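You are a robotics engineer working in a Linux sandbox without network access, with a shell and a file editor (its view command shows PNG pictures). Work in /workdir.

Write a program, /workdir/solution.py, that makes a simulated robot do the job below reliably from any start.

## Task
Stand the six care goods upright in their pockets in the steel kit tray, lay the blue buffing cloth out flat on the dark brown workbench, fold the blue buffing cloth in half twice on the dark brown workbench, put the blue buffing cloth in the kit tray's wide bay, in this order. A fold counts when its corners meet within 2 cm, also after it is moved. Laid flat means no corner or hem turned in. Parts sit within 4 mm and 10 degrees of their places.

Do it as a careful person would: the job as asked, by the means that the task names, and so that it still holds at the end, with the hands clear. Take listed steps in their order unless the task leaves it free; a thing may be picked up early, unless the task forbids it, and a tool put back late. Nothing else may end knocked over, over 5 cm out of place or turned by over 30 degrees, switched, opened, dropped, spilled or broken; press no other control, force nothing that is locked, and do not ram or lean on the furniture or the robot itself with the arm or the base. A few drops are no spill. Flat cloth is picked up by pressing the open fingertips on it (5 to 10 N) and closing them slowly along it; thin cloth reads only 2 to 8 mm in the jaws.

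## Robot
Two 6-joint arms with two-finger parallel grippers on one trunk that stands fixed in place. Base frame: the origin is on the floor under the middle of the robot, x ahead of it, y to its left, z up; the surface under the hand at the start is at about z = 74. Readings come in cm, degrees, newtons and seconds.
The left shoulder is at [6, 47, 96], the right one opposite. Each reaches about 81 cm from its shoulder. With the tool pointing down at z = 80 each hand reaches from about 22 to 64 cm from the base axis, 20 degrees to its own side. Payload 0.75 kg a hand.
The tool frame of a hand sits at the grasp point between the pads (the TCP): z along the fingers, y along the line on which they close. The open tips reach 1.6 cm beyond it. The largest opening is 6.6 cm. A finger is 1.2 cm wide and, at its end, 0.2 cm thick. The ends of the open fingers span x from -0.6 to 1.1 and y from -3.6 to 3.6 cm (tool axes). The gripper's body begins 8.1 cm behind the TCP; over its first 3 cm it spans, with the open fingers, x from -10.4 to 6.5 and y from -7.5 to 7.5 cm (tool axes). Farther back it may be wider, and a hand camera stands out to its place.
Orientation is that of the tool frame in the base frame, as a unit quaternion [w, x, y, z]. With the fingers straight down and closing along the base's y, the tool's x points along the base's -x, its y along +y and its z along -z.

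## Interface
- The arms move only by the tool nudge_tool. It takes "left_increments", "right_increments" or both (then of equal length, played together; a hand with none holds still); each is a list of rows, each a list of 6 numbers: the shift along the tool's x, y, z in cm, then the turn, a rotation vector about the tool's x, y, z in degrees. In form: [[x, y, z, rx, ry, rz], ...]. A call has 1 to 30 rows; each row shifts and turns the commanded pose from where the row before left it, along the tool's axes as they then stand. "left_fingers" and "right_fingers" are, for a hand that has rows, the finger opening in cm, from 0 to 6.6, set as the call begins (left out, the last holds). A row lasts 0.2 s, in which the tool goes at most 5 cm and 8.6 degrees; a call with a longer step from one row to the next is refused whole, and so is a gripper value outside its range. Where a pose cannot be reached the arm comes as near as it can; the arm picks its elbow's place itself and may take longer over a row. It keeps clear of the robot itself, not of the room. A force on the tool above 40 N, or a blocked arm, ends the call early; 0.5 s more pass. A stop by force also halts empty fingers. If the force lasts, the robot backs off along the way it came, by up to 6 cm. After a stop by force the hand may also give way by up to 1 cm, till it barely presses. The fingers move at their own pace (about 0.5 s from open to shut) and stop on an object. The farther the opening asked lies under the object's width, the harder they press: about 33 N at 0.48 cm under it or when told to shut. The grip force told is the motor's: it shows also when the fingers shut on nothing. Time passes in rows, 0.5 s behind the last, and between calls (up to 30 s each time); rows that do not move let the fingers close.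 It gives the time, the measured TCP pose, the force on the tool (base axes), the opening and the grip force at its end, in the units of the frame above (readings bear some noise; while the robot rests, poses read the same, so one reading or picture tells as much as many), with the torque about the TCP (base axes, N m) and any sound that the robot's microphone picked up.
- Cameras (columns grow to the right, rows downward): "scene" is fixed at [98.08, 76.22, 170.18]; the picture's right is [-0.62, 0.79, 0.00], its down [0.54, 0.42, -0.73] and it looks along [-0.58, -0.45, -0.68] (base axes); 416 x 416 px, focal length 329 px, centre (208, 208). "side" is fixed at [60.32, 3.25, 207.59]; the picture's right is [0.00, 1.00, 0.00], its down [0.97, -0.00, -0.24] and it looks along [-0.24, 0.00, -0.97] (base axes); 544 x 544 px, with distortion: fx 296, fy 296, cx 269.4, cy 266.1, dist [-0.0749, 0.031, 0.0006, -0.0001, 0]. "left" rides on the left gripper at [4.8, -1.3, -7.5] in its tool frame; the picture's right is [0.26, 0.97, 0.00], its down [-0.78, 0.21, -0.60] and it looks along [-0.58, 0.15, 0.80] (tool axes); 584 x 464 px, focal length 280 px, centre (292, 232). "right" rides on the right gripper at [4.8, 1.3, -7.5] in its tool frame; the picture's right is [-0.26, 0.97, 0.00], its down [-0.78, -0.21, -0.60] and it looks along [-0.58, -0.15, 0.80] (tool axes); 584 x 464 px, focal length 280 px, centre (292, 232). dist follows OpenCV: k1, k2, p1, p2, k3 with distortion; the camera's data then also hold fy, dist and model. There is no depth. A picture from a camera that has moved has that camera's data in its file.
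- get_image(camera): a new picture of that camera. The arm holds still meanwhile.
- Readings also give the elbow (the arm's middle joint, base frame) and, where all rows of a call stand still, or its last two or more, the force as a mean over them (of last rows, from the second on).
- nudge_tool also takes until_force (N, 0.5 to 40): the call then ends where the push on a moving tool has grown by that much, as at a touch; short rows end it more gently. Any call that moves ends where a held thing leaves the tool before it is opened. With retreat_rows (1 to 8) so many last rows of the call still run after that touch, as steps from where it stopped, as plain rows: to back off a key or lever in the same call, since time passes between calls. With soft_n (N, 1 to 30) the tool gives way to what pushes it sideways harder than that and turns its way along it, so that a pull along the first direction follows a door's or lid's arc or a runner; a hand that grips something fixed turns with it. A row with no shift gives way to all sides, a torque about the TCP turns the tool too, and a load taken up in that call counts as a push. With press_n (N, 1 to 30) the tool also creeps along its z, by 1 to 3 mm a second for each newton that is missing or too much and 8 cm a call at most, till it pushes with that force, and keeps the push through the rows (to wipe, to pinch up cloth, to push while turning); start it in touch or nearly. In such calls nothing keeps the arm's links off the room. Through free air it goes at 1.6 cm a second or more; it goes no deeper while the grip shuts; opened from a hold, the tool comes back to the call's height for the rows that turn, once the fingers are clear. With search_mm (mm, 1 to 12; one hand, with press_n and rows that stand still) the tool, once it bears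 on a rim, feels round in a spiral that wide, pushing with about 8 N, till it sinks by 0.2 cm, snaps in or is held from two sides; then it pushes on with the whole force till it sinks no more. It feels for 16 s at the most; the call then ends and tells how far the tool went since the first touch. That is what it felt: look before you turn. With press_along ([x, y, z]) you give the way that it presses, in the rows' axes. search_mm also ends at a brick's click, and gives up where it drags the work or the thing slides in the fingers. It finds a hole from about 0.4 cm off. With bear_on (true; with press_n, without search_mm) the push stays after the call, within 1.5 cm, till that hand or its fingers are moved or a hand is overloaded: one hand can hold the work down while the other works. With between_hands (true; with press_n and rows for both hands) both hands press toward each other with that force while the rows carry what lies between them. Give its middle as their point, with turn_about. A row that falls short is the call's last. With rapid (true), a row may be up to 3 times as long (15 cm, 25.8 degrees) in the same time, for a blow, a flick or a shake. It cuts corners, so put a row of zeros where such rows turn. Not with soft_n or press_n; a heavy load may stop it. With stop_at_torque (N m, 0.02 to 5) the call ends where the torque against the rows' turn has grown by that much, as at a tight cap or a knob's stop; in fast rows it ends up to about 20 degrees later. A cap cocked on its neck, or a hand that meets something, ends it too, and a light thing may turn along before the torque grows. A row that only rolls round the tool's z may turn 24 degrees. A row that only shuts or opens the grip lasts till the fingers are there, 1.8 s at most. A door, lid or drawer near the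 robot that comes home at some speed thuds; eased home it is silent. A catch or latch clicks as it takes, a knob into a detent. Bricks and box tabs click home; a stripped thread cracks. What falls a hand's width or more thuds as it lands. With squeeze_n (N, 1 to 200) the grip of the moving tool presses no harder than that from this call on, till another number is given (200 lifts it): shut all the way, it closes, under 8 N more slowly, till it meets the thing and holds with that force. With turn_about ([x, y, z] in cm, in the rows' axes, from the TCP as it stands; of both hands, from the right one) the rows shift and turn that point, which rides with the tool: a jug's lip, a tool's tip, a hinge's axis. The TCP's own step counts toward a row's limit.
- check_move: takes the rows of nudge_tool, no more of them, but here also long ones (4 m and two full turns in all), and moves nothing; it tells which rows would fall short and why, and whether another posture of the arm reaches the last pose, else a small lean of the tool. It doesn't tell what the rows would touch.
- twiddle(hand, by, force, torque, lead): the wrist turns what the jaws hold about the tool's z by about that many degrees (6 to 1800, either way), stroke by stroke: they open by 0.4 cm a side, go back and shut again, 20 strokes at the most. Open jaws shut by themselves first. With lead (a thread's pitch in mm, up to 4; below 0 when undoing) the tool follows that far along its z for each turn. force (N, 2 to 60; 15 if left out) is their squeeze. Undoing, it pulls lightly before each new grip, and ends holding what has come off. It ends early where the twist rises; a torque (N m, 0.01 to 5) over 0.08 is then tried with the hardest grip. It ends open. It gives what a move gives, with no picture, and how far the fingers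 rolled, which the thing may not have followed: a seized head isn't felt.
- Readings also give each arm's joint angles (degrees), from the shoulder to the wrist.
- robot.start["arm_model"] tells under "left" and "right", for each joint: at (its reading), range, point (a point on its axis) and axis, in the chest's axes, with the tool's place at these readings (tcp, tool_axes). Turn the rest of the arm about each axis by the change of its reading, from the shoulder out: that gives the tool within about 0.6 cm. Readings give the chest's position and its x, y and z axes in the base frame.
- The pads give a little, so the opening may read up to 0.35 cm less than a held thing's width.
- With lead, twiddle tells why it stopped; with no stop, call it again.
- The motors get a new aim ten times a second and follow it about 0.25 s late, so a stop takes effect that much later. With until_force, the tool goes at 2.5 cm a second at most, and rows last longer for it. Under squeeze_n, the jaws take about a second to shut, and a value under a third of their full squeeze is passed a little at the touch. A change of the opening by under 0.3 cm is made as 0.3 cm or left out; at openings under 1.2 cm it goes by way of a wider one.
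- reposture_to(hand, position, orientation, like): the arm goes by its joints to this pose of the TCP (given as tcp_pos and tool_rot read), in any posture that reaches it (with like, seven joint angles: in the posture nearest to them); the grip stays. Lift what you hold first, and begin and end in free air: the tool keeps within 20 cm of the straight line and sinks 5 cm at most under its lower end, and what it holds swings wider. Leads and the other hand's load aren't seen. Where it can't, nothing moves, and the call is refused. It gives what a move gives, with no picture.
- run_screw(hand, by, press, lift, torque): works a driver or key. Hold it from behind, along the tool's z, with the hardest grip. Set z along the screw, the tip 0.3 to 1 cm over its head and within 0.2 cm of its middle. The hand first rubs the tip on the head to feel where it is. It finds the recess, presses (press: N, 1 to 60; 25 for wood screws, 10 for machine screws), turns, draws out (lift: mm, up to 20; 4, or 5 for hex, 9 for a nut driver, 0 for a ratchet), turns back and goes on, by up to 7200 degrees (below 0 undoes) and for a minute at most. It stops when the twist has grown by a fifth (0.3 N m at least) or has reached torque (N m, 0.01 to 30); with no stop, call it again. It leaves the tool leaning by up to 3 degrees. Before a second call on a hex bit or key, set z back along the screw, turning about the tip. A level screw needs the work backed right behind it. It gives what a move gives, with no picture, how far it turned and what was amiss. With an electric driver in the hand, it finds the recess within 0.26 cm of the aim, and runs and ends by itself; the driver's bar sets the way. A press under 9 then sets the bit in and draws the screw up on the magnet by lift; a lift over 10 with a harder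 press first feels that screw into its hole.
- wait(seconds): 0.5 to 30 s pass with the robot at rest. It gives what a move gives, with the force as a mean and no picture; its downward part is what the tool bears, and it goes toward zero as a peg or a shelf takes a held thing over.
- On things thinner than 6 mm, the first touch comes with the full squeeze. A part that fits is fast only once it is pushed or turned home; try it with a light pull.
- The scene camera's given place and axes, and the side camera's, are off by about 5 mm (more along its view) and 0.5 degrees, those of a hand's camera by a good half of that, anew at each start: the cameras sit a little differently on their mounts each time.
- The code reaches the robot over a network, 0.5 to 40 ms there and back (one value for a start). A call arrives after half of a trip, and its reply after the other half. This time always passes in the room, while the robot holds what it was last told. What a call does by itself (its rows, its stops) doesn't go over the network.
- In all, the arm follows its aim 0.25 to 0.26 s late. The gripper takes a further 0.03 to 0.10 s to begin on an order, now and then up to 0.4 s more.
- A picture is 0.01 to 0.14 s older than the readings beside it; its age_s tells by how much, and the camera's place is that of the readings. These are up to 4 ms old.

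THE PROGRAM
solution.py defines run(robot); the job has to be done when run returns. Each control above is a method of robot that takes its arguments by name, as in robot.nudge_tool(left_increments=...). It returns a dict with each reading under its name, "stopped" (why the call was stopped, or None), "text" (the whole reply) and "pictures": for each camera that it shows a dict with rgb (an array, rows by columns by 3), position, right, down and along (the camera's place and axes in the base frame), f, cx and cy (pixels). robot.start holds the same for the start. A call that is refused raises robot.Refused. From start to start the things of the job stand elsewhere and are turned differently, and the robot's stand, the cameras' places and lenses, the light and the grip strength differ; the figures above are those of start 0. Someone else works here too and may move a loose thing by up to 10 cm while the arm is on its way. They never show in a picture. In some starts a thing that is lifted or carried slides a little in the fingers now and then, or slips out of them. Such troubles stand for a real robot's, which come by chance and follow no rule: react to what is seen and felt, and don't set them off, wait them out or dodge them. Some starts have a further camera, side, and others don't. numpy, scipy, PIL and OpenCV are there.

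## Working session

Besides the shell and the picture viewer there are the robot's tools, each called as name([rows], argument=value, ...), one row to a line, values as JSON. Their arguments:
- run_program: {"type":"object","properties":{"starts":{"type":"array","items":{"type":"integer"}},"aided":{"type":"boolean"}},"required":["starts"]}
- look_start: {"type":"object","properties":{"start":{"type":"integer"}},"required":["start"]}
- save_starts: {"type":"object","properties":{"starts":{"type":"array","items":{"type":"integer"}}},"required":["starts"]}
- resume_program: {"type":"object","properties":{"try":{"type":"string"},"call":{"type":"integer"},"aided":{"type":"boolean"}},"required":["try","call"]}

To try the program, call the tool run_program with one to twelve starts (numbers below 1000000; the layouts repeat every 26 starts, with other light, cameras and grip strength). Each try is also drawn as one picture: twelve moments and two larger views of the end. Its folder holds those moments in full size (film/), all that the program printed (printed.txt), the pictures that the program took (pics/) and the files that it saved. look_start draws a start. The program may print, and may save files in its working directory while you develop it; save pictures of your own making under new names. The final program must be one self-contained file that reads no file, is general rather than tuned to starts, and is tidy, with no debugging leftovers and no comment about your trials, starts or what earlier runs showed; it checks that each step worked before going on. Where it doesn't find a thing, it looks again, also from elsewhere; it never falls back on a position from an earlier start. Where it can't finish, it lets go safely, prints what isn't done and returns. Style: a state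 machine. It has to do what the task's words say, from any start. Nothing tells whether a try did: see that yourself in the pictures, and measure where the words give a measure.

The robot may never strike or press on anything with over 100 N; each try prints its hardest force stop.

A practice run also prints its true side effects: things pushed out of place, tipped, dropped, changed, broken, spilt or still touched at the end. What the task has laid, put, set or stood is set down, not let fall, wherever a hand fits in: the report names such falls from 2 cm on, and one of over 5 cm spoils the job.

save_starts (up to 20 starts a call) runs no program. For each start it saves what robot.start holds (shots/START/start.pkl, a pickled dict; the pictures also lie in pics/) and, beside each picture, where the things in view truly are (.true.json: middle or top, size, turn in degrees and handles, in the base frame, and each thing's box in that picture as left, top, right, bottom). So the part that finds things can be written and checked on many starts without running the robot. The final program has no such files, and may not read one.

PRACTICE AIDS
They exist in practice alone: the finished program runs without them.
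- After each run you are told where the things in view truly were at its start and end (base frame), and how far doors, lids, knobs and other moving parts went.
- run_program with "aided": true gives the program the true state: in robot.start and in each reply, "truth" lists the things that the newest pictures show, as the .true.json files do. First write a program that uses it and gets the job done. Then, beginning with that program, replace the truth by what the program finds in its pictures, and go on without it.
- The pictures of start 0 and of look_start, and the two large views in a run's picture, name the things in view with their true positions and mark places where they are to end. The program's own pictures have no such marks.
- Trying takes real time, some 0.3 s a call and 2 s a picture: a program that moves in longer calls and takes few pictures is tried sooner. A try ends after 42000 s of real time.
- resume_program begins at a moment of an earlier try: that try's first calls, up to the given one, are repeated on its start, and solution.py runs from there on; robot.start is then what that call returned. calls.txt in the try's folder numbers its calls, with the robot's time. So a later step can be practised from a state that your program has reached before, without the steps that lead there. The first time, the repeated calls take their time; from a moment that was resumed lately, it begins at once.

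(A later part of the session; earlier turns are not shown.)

View /workdir/v/a.jpg

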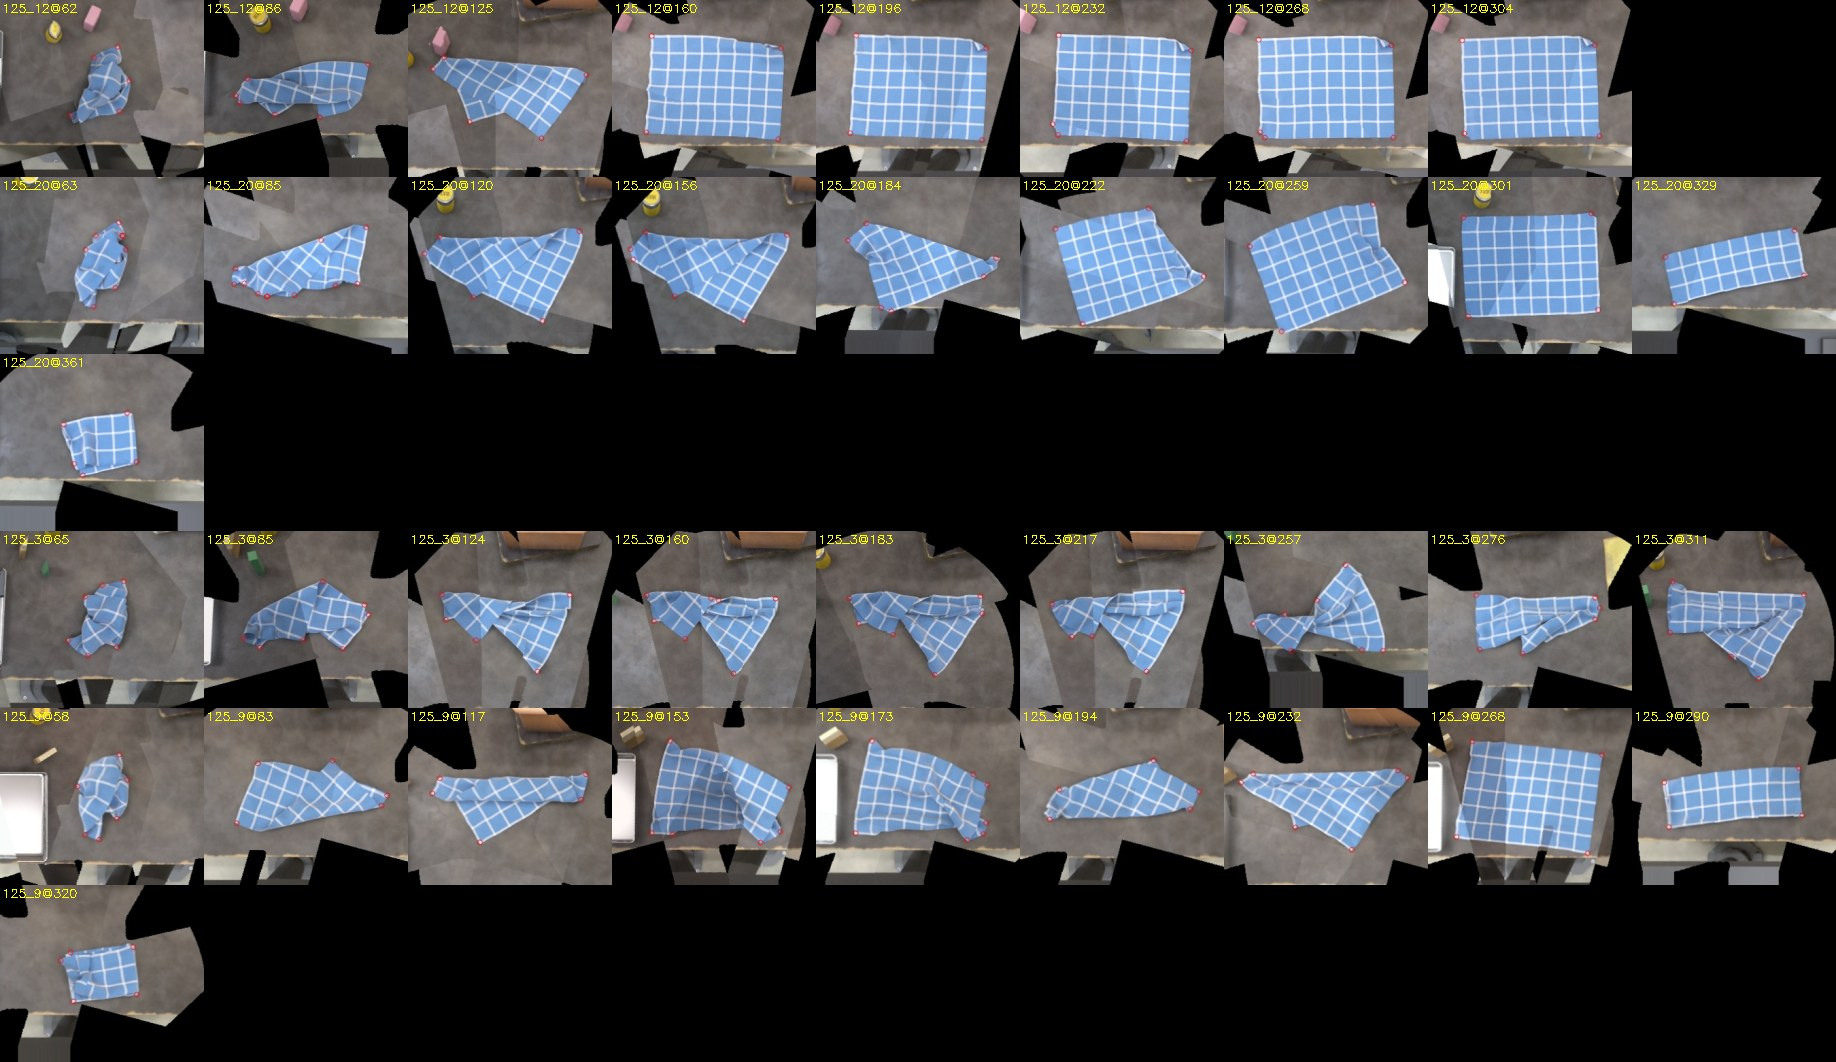

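```bash
cd /workdir && wc -l src/*.py && cat src/k_cloth.py
```

```text
   183 src/a_base.py
   192 src/b_cam.py
   372 src/c_arm.py
   289 src/d_tray.py
    36 src/dev.py
    86 src/dev2.py
   134 src/dev3.py
   224 src/e_goods.py
   351 src/f_plan.py
   158 src/g_sheet.py
   398 src/h_hold.py
   320 src/i_lay.py
   384 src/j_job.py
   276 src/k_cloth.py
  3403 total


class ClothJob(Machine):
    """Lays the cloth out flat, folds it twice and puts it in the tray's bay, looking at it after each step."""

    def __init__(self, job):
        super().__init__()
        self.job, self.body, self.world = job, job.body, job.world
        self.left, self.right = self.arms = job.body.arms
        self.hands = Hands(job.body)
        self.lookouts, self.sheet, self.done, self.holds = [], None, [], []
        self.expected = CLOTH_POINTS[::8, ::8][self.world.to_cloth[::8, ::8] < 2]
        self.open_side = self.open_end = np.zeros(3)

    # looking

    def find_lookouts(self):
        """Joints at which either hand looks down on the bench from high above, each with the view that it would have."""
        self.body.set_fingers(self.arms, OPEN, squeeze_n=200)
        for arm in self.arms:
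            blank = self.body.look(arm)
            for x, y, yaw, lean in itertools.product(range(26, 60, 8), range(-25, 66, 10), (0, -90), (0, 18)):
                q = arm.joints_for(Pose((x, y * arm.sign, 106), pointing_down(yaw * arm.sign, lean)), np.zeros(6))
                if q is not None:
                    view = copy.copy(blank)
                    view.pose = arm.camera_at(q)[0]
                    self.lookouts.append((arm, q, view))

    def survey(self, wanted):
        """Look from above until the wanted points and the cloth's whole outline are charted. Returns the views."""
        sheet, views = Sheet(self.world), []
        for _ in range(12):
            groups = [wanted] if sheet.outline is None else [wanted, sheet.outline[::8], sheet.unseen()[::4]]
            points = np.vstack(groups)
            lacking = lambda shown: over(1, shown / 0.013)
            before = lacking(on_chart(sheet.sharpness, points))
            gains = [over(before, lacking(sharpness(view, points))).sum() * (1 - norm(arm.tool.p - view.pose.p) / 200)
                     for arm, _, view in self.lookouts]
            if max(gains) < (0.5 if len(sheet.unseen()) else 2 + 0.02 * len(wanted)):
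                break
            arm, q, _ = self.lookouts[int(np.argmax(gains))]
            self.body.park(self.body.other(arm))
            self.body.rise(arm)
            self.body.travel(arm, q, fingers=OPEN)
            views.append(self.body.look(arm))
            sheet.add(views[-1])
        self.sheet = sheet
        return views

    def chart_bench(self):
        """Find the cloth, and where the bench has room for it."""
        if not self.lookouts:
            self.find_lookouts()
        self.job.locate_tray()
        wanted = box_points(np.arange(20, 74, 2.5), np.arange(-58, max(self.world.tray.p[1], 20) + 15 * self.attempts["search"], 2.5), (BENCH,))
        views = self.survey(wanted)
        if self.sheet.outline is None:
            if not self.attempt("search", 3):
                return None
            return self.chart_bench
        self.world.chart_rim(views)
        self.world.chart_room(views, self.sheet.mask > 0)
        return self.decide

    def inspect(self):
        self.survey(self.expected)
        return self.chart_bench if self.sheet.outline is None else self.decide

    def lies_as(self, size, off, dent):
        """Whether the cloth fills a rectangle of about that size."""
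        strays = self.sheet.strays(size)
        P('  shape', self.sheet.rectangle()[1], np.round(strays, 2))
        return strays[0] < off and strays[1] < dent

    def decide(self):
        """Go on from the last step whose result the bench shows."""
        self.expected = CLOTH_POINTS[::8, ::8][self.sheet.depth[::8, ::8] > -1]
        CLOTH('decide')
        SHOW(self)
        if self.lies_as(vec(WIDTH, LENGTH), 1.25, 1.2):
            self.done = ["flat"]
            return self.fold_once
        if self.done[-1:] == ["first fold"] and self.lies_as(vec(WIDTH / 2, LENGTH), 1.5, 1.5):
            return self.fold_again
        if self.done[-1:] == ["second fold"] and self.lies_as(vec(WIDTH / 2, LENGTH / 2), 1.8, 2.0):
            return self.stow
        folded_twice, self.done = len(self.done) > 2, []
        return self.pull if folded_twice else self.spread

    def expect(self, lay, depth, length):
        self.expected = lay.frame.apply(box_points(*[np.arange(-size / 2, size / 2, 2.0) for size in (depth, length)], (0,)))

    def make_room(self, state):
        """The hands cannot go on where the cloth lies: begin again with `state`, and shun that place."""
        P('TROUBLE cramped', self.sheet.rectangle()[0].p)
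        self.world.cramped.append(self.sheet.rectangle()[0].p)
        self.done = []
        return state

    # laying it flat

    def take(self, carry, marks, radius, on_line=False):
        """Pinch the cloth with each hand in turn, after a close look at it round a mark. Returns the carry as it is held."""
        pinches = {}
        order = sorted(zip(carry.pinches, marks), key=lambda pair: norm(pair[0].arm.tool.p - pair[0].point))
        self.body.park(self.body.other(order[0][0].arm))
        for pinch, mark in order:
            shift = self.hands.sight(self.sheet, pinch, mark, radius, on_line)
            pinches[pinch.arm] = self.hands.pinch(pinch.shifted(shift), (carry.middle if carry.behind is None else carry.behind) - pinch.point)
        return Carry([pinches[arm] for arm in carry.arms], carry.behind)

    def spread(self):
        """Take the cloth by a long hem if one shows, else by its far ends; stretch it and lay it down trailing."""
        if not self.attempt("spread", 24):
            return None
        world, sheet, hands = self.world, self.sheet, self.hands
        hems = long_hems(sheet) if sheet.area > 0.36 * LENGTH * WIDTH else []
        P('SPREAD area %.0f' % sheet.area, [(round(d, 1), a[:2].round(), b[:2].round()) for d, a, b in hems[:3]])
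        misled = self.holds[-1:] == ["hem"] and sheet.area < 0.75 * LENGTH * WIDTH
        hems = [entry for entry in hems[:3] if entry[0] < (3 if misled else 5)]
        heaped = self.holds[-1:] != ["corner"] and sheet.area < 0.3 * LENGTH * WIDTH
        if not hems and (misled or heaped or self.holds[-2:] == ["ends", "ends"]):
            return self.pull
        self.open_side = np.zeros(3)
        plan = next(filter(None, (plan_spreading(world, self.arms, sheet, ends, True) for _, *ends in hems)), None)
        hold = "hem" if plan else "ends"
        if hems and plan is None:
            self.make_room(None)
        plan = plan or plan_spreading(world, self.arms, sheet, far_ends(sheet), False)
        if plan is None:
            return self.make_room(self.pull)
        P(' plan', plan.ends[0][:2], plan.ends[1][:2], [(p.point[:2], round(p.yaw), p.lean) for p in plan.carry.pinches], 'lay', plan.lay.frame.p[:2], round(heading(plan.lay.frame.R[:, 0])), plan.lay.way, 'hang', plan.lay.hang, 'cost %.1f' % plan.lay.cost)
        carry = self.take(plan.carry, plan.ends, 6.0)
        self.expect(plan.lay, plan.lay.hang + 2, plan.most + 3)
        hands.carry(carry, plan.lay.lifting(carry, plan.least))
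        span = hands.stretch(carry, 1.2 if plan.most - plan.least < 10 else 2.2, plan.most)
        hands.carry(carry, [carry.station + vec(0, 0, 0, 0, span - carry.station[4])])
        self.body.wait(1.0)
        self.holds.append(hold)
        hands.carry(carry, plan.lay.lowering(carry, span)[:-1], 2.0)
        hands.iron(plan.lay.ironing(carry, span))
        hands.let_go(carry, 4.5)
        return self.inspect

    def pull(self):
        """Take the cloth by a corner and draw it out long on the open bench."""
        if not self.attempt("pull", 10):
            return None
        sheet, hands = self.sheet, self.hands
        middle = sheet.outline.mean(0)
        places = sorted(sheet.true_corners(), key=lambda place: (middle - place) @ (self.open_side + self.open_end))
        self.open_side = self.open_end = np.zeros(3)
        plan = plan_pulling(self.world, self.arms, sheet, places + far_ends(sheet) + [middle])
        if plan is None:
            raise Trouble("neither hand reaches the cloth")
        P('PULL', plan.ends, plan.carry.arms[0].side, plan.lay.frame.p[:2], round(heading(plan.lay.frame.R[:, 0])), plan.lay.way, 'spin %.0f cost %.1f' % (plan.lay.station(plan.carry, 0, 0, 0)[3], plan.lay.cost))
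        carry = self.take(plan.carry, plan.ends, 6.0)
        self.expect(plan.lay, 48, 24)
        hands.carry(carry, high_lifting(carry, plan.lay))
        self.holds.append("corner")
        hands.carry(carry, plan.lay.lowering(carry, 0)[:-1], 2.0)
        hands.iron(plan.lay.ironing(carry, 0))
        hands.let_go(carry, 4.5)
        return self.inspect

    # folding it and putting it away

    def fold_once(self):
        """Lift the cloth by the middles of its short hems, so that its halves hang together, and lay it down as a strip."""
        if not self.attempt("first fold", 8):
            return None
        plan = plan_first_fold(self.world, self.arms, self.sheet)
        if plan is None:
            return self.make_room(self.spread)
        middles, carry, lay = plan
        P('FOLD1', [(p.point[:2], round(p.yaw), p.lean) for p in carry.pinches], 'lay', lay.frame.p[:2], round(heading(lay.frame.R[:, 0])), lay.way, 'cost %.1f' % lay.cost)
        carry = self.take(carry, middles, 17.0, True)
        span = carry.station[4]
        self.expect(lay, WIDTH / 2 + 3, LENGTH + 3)
        self.hands.carry(carry, lay.lifting(carry, span))
        self.body.wait(1.0)
        self.hands.carry(carry, lay.lowering(carry, span), 2.0)
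        self.hands.let_go(carry, 3.0)
        self.done.append("first fold")
        self.open_side = -lay.way * lay.frame.R[:, 0]
        return self.inspect

    def fold_again(self):
        """Take the strip's right end by its faces and turn it over onto the left end."""
        if not self.attempt("second fold", 12):
            return None
        body, sheet, arm = self.body, self.sheet, self.right
        frame = sheet.rectangle()[0]
        far = np.sign(frame.R[:, 0] @ self.open_side)
        side, corners = far * frame.R[:, 0], [sheet.corner(far, left)[0] for left in (-1, 1)]
        grip = plan_second_fold(self.world, arm, corners, side)
        if grip is None:
            return self.make_room(self.spread)
        P('FOLD2', corners[0][:2], corners[1][:2], grip.facing, grip.askew, grip.stroke.lean)
        corners[1] = corners[1] + self.hands.glance(sheet, arm, corners[1])
        grip = self.hands.get_under(sheet, grip)
        self.hands.shut_on(grip, V.get("thick", 0.1))
        self.hands.lay_down(arm, *folding_over(grip, corners[1]))
        CLOTH('free', grip)
        self.done.append("second fold")
        self.open_end = grip.inward
        self.expected = self.expected[(self.expected - frame.p) @ grip.inward > -2]
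        return self.inspect

    def open_corner(self):
        """The folded cloth's open corner, the direction from its open end inward, and that toward its open side."""
        frame = self.sheet.rectangle()[0]
        far, left = np.sign(frame.R[:, 0] @ self.open_side), np.sign(frame.R[:, 1] @ self.open_end)
        return self.sheet.corner(far, left)[0], -left * frame.R[:, 1], far * frame.R[:, 0]

    def stow(self):
        """Take the folded cloth by its faces near its open corner and lay it in the bay."""
        if not self.attempt("stow", 12):
            return None
        body, hands, arm = self.body, self.hands, self.left
        self.job.locate_tray()
        found = plan_stowing_cloth(self.world, self.arms, *self.open_corner(), (5.9, 5.5, 5.1)[self.attempts["stow"] % 3])
        if found is None:
            return self.drag
        grip, plan = found
        P('STOW', grip.corner[:2], grip.facing, grip.askew, grip.stroker.side, grip.stroke.lean, 'chi', np.cross(grip.side, grip.inward)[2])
        grip = hands.get_under(self.sheet, grip)
        hands.shut_on(grip, 0.335)
        body.move(arm, plan.carrying, 2.5, free=False)
        body.wait(1.0)
        P('  opening', arm.opening)
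        CLOTH('hang')
        hands.lay_down(arm, plan.laying, plan.leaving)
        CLOTH('down')
        if plan.smoothing.joints is not None:
            hands.smooth(plan.smoothing)
        self.done.append("bay")
        return self.check_bay

    def drag(self):
        """Slide the folded cloth over the bench to where the hands have room to take it."""
        pinches = plan_dragging(self.world, self.arms, *self.open_corner())
        if pinches is None:
            return self.make_room(self.pull)
        first, last = pinches[0], pinches[-1]
        P('DRAG', first.arm.side, first.point[:2], last.point[:2], round(last.yaw - first.yaw))
        self.body.park(self.body.other(first.arm))
        self.hands.set_down_on(first, OPEN)
        self.body.follow({first.arm: [pinch.pressing(4) for pinch in pinches]}, free=False)
        self.body.move(first.arm, [last.tool.shifted(2 * UP), last.tool.shifted(8 * UP)], 1.5, free=False)
        spin = about_z(last.yaw - first.yaw)
        self.open_side, self.open_end = spin @ self.open_side, spin @ self.open_end
        self.expected = last.point + (self.expected - first.point) @ spin.T
        return self.inspect

    def check_bay(self):
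        self.job.locate_tray()
        CLOTH('FINAL')
        EXTRA(self, self.world.tray.apply((BAY, 0, FLOOR)))
        return None

    def recover(self, state, trouble):
        P('TROUBLE', state.__name__, trouble)
        return self.back_off if self.attempt("trouble", 20) else None

    def back_off(self):
        self.hands.put_back()
        return self.inspect


def run(robot):
    job = Job(robot)
    job.run(job.wake)
    cloth = ClothJob(job)
    cloth.run(cloth.chart_bench)
    job.finish()
```

```bash
cd /workdir && cat src/g_sheet.py
```

```text
# ---------------------------------------------------------------- seeing the cloth

LENGTH, WIDTH = 38.8, 29.3
QUARTER = vec(15.5, 20.5)
CLOTH_POINTS = BENCH_CHART.points(BENCH + 0.2)


def over(values, limit):
    return np.maximum(values - limit, 0)


def angle_between(a, b):
    return np.degrees(np.arccos(np.clip(a @ b, -1, 1)))


def flat(point):
    return vec(point[0], point[1], 0.0)


def on_bench(point):
    return vec(point[0], point[1], BENCH)


def disk(radius):
    size = 2 * int(round(radius / BENCH_CHART.cell)) + 1
    return cv2.getStructuringElement(cv2.MORPH_ELLIPSE, (size, size))


def sharpness(view, points, steepest=0.68):
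    """How well a view shows points on the bench: 0 where it does not, or only at a slant."""
    distance = np.linalg.norm(points - view.pose.p, axis=-1)
    steep = (view.pose.p[2] - points[..., 2]) / distance
    return np.where(view.shows(view.project(points)) & (steep > steepest), steep ** 3 / distance, 0)


def cloth_chart(view):
    """How much each cell of the bench's chart looks like the cloth, blue or white amid blue, in a view."""
    tint = view.tint - view.bench_tint.astype(np.float32)
    blueness = tint[..., 1] - tint[..., 0]
    blue_or_white = np.clip(np.minimum((blueness + 0.3 * tint[..., 2] - 0.42) / 0.3, (blueness - 0.12) / 0.1) + 0.5, 0, 1)
    pixels = view.project(CLOTH_POINTS)
    blue = cv2.morphologyEx((sample(view.likeness("blue"), pixels) > 0.5).astype(np.uint8), cv2.MORPH_OPEN, disk(0.2))
    return sample(blue_or_white, pixels) * cv2.dilate(blue, disk(1.4))


def weave_chart(view):
    """For each cell, a complex number whose angle is four times the heading of the cloth's white lines there."""
    blueness = cv2.GaussianBlur(sample(view.tint[..., 1] - view.tint[..., 0], view.project(CLOTH_POINTS)), (0, 0), 1.2)
    slope = np.gradient(blueness, axis=1) + 1j * np.gradient(blueness, axis=0)
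    return ndimage.uniform_filter(slope ** 4 / (np.abs(slope) ** 2 + 1e-9), 7)


def white_line(view, point, along):
    """The shift from a point to the white line that runs by it in the given direction; none if no line shows."""
    across, steps = np.cross(UP, along), np.arange(-2.3, 2.31, 0.1)
    points = point + 0.2 * UP + steps[:, None, None] * across + np.arange(-1, 2.5, 0.2)[:, None] * along
    redness = np.median(sample(view.tint[..., 0] - view.tint[..., 1], view.project(points)), axis=1)
    peak = over(redness - np.median(redness), 0.5 * (redness.max() - np.median(redness))) * (np.abs(steps - steps[redness.argmax()]) < 0.7)
    P('  line %.2f at %.2f' % (redness.max() - np.median(redness), peak @ steps / (peak.sum() + 1e-9)))
    return across * (peak @ steps / peak.sum() if peak.max() > 0.08 else 0.0)


Tip = collections.namedtuple("Tip", "place legs flaw")


class Sheet:
    """The cloth as views of the bench show it, each place taken from the view that shows it best."""

    def __init__(self, world):
        self.bench = world.surface()
        self.likeness, self.sharpness = np.zeros((2, *BENCH_CHART.shape), np.float32)
        self.mask, self.weave = np.zeros(BENCH_CHART.shape, np.uint8), np.zeros(BENCH_CHART.shape, complex)
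        self.area, self.outline, self.depth = 0.0, None, None

    def add(self, view):
        likeness, shown = cloth_chart(view), sharpness(view, CLOTH_POINTS)
        better = shown > self.sharpness
        self.likeness[better], self.sharpness[better] = likeness[better], shown[better]
        self.weave[better] = weave_chart(view)[better]
        mask = cv2.morphologyEx((cv2.GaussianBlur(self.likeness, (0, 0), 0.7) > 0.5).astype(np.uint8), cv2.MORPH_OPEN, disk(0.4))
        pieces, count = ndimage.label(mask)
        sizes = ndimage.sum(self.bench, pieces, range(1, count + 1)) * BENCH_CHART.cell ** 2
        if count and sizes.max() > 8:
            self.mask = ndimage.binary_fill_holes(pieces == 1 + sizes.argmax()).astype(np.uint8)
            contour = cv2.findContours(self.mask, cv2.RETR_EXTERNAL, cv2.CHAIN_APPROX_NONE)[0][0][:, 0]
            self.outline = np.column_stack([BENCH_CHART.places(contour), np.full(len(contour), BENCH)])
            self.area = self.mask.sum() * BENCH_CHART.cell ** 2
            self.depth = distance_chart(self.mask == 0) - distance_chart(self.mask == 1)

    def unseen(self):
        """Points to which the cloth may go on beyond what the views show."""
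        return CLOTH_POINTS[(cv2.dilate(self.mask, disk(1.0)) > 0) & (self.sharpness == 0)]

    def rectangle(self):
        """The least rectangle round the cloth: a frame with y along its long side, toward the left, and its size."""
        (x, y), size, angle = cv2.minAreaRect(self.outline[:, :2].astype(np.float32))
        return Pose(vec(x, y, BENCH), about_z(wrap(angle + 90 * (size[0] > size[1]), 180))), np.sort(size)

    def corner(self, far, left):
        """Where the cloth's edges meet at a corner of its rectangle, given by signs, and how far it stays from there."""
        frame, size = self.rectangle()
        points = frame.local(self.outline)[:, :2] * (far, left)
        gaps = np.linalg.norm(points - size / 2, axis=1)
        corner = np.percentile(points[gaps < gaps.min() + 4.5], 85, axis=0)
        return frame.apply(np.append(corner * (far, left), 0)), np.linalg.norm(points - corner, axis=1).min()

    def strays(self, size):
        """How far at the most the outline strays from a rectangle of that size: by its corners' places, and by cuts and dents."""
        signs = np.array([(1, 1), (1, -1), (-1, -1), (-1, 1)])
        corners, cuts = zip(*[self.corner(*sign) for sign in signs])
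        seen, ideal = (points @ (1, 1j) for points in (np.array(corners)[:, :2], signs * (size + 0.6) / 2))
        fitted = seen.mean() + ideal * np.exp(1j * np.angle(np.vdot(ideal, seen - seen.mean())))
        dents = -on_chart(self.depth, np.linspace(corners, np.roll(corners, 1, axis=0), 60))
        return np.abs(seen - fitted).max(), max(*cuts, dents.max())

    def tips(self):
        """The outline's convex corners, each with the directions of its two legs and how unlike a true corner it is."""
        ring = np.vstack([self.outline, self.outline[:1]])
        run = np.append(0, np.cumsum(np.linalg.norm(np.diff(ring, axis=0), axis=1)))
        steps = np.arange(0, run[-1], 0.2)
        at = lambda shift: np.column_stack([np.interp(steps + shift, run, ring[:, i], period=run[-1]) for i in range(3)])
        bulge = on_chart(self.depth, (at(-2.5) + at(2.5)) / 2) > 0
        bulge = bulge * np.linalg.norm((at(-2.5) + at(2.5)) / 2 - at(0), axis=1)
        found = np.flatnonzero((bulge == ndimage.maximum_filter1d(bulge, 21, mode="wrap")) & (bulge > 0.6))
        legs = [[unit(at(5 * side)[i] - at(side)[i]) for side in (-1, 1)] for i in found]
        return [Tip(at(0)[i], pair, min(abs(angle_between(*pair) - 90) / 30, 1) + min(over(1.35, bulge[i]) / 0.5, 1))
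                for i, pair in zip(found, legs)]

    def alignment(self, start, end, parts=4):
        """How well the white lines on the cloth's side of a line follow it, from -1 to 1: they do along a hem that lies on top."""
        inward = unit(np.cross(end - start, UP))
        inward *= np.sign(inward @ (self.outline.mean(0) - start))
        points = np.linspace(start, end, 160)[:, None] + np.arange(0, 6, 0.25)[:, None] * inward
        weave = (on_chart(self.weave, points) * (on_chart(self.depth, points) > 1.2)).reshape(parts, -1)
        return np.mean((weave.sum(1) * np.exp(-4j * np.radians(heading(end - start)))).real / (np.abs(weave).sum(1) + 1e-3))

    def true_corners(self):
        """The places of the outline's tips, those first that are square and lie along the white lines."""
        doubt = lambda tip: tip.flaw - sum(self.alignment(tip.place, tip.place + 9 * leg, 1) for leg in tip.legs)
        return [tip.place for tip in sorted(self.tips(), key=doubt)]

    def offset(self, view, point, radius):
        """How far from where it was charted a closer view shows the cloth round a point, or None if it differs."""
        likeness, shown = cloth_chart(view), sharpness(view, CLOTH_POINTS, 0.4)
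        column, row = np.round(BENCH_CHART.cells(point)).astype(int)
        half, reach = int(radius / BENCH_CHART.cell), 20
        around = lambda chart, size: cv2.getRectSubPix(np.float32(chart), (2 * size + 1,) * 2, (float(column), float(row)))
        weight = around(shown > 0, half) * disk(half * BENCH_CHART.cell)
        misfit = cv2.matchTemplate(around(self.likeness, half + reach), around(likeness, half), cv2.TM_SQDIFF, mask=weight)
        shifts = np.stack(np.meshgrid(*[np.arange(-reach, reach + 1)] * 2), -1) * BENCH_CHART.cell
        misfit = misfit * BENCH_CHART.cell ** 2 + 0.3 * np.linalg.norm(shifts, axis=2)
        share = np.exp((misfit.min() - misfit) / 0.3)
        shift = (shifts * share[..., None]).sum((0, 1)) / share.sum()
        cloth = (around(likeness, half) * weight).sum() * BENCH_CHART.cell ** 2
        P('  offset', -shift, 'misfit %.1f cloth %.0f' % (misfit.min(), cloth))
        return flat(-shift) if misfit.min() < 2 + radius and norm(shift) < 3.6 and cloth > 6 else None
```

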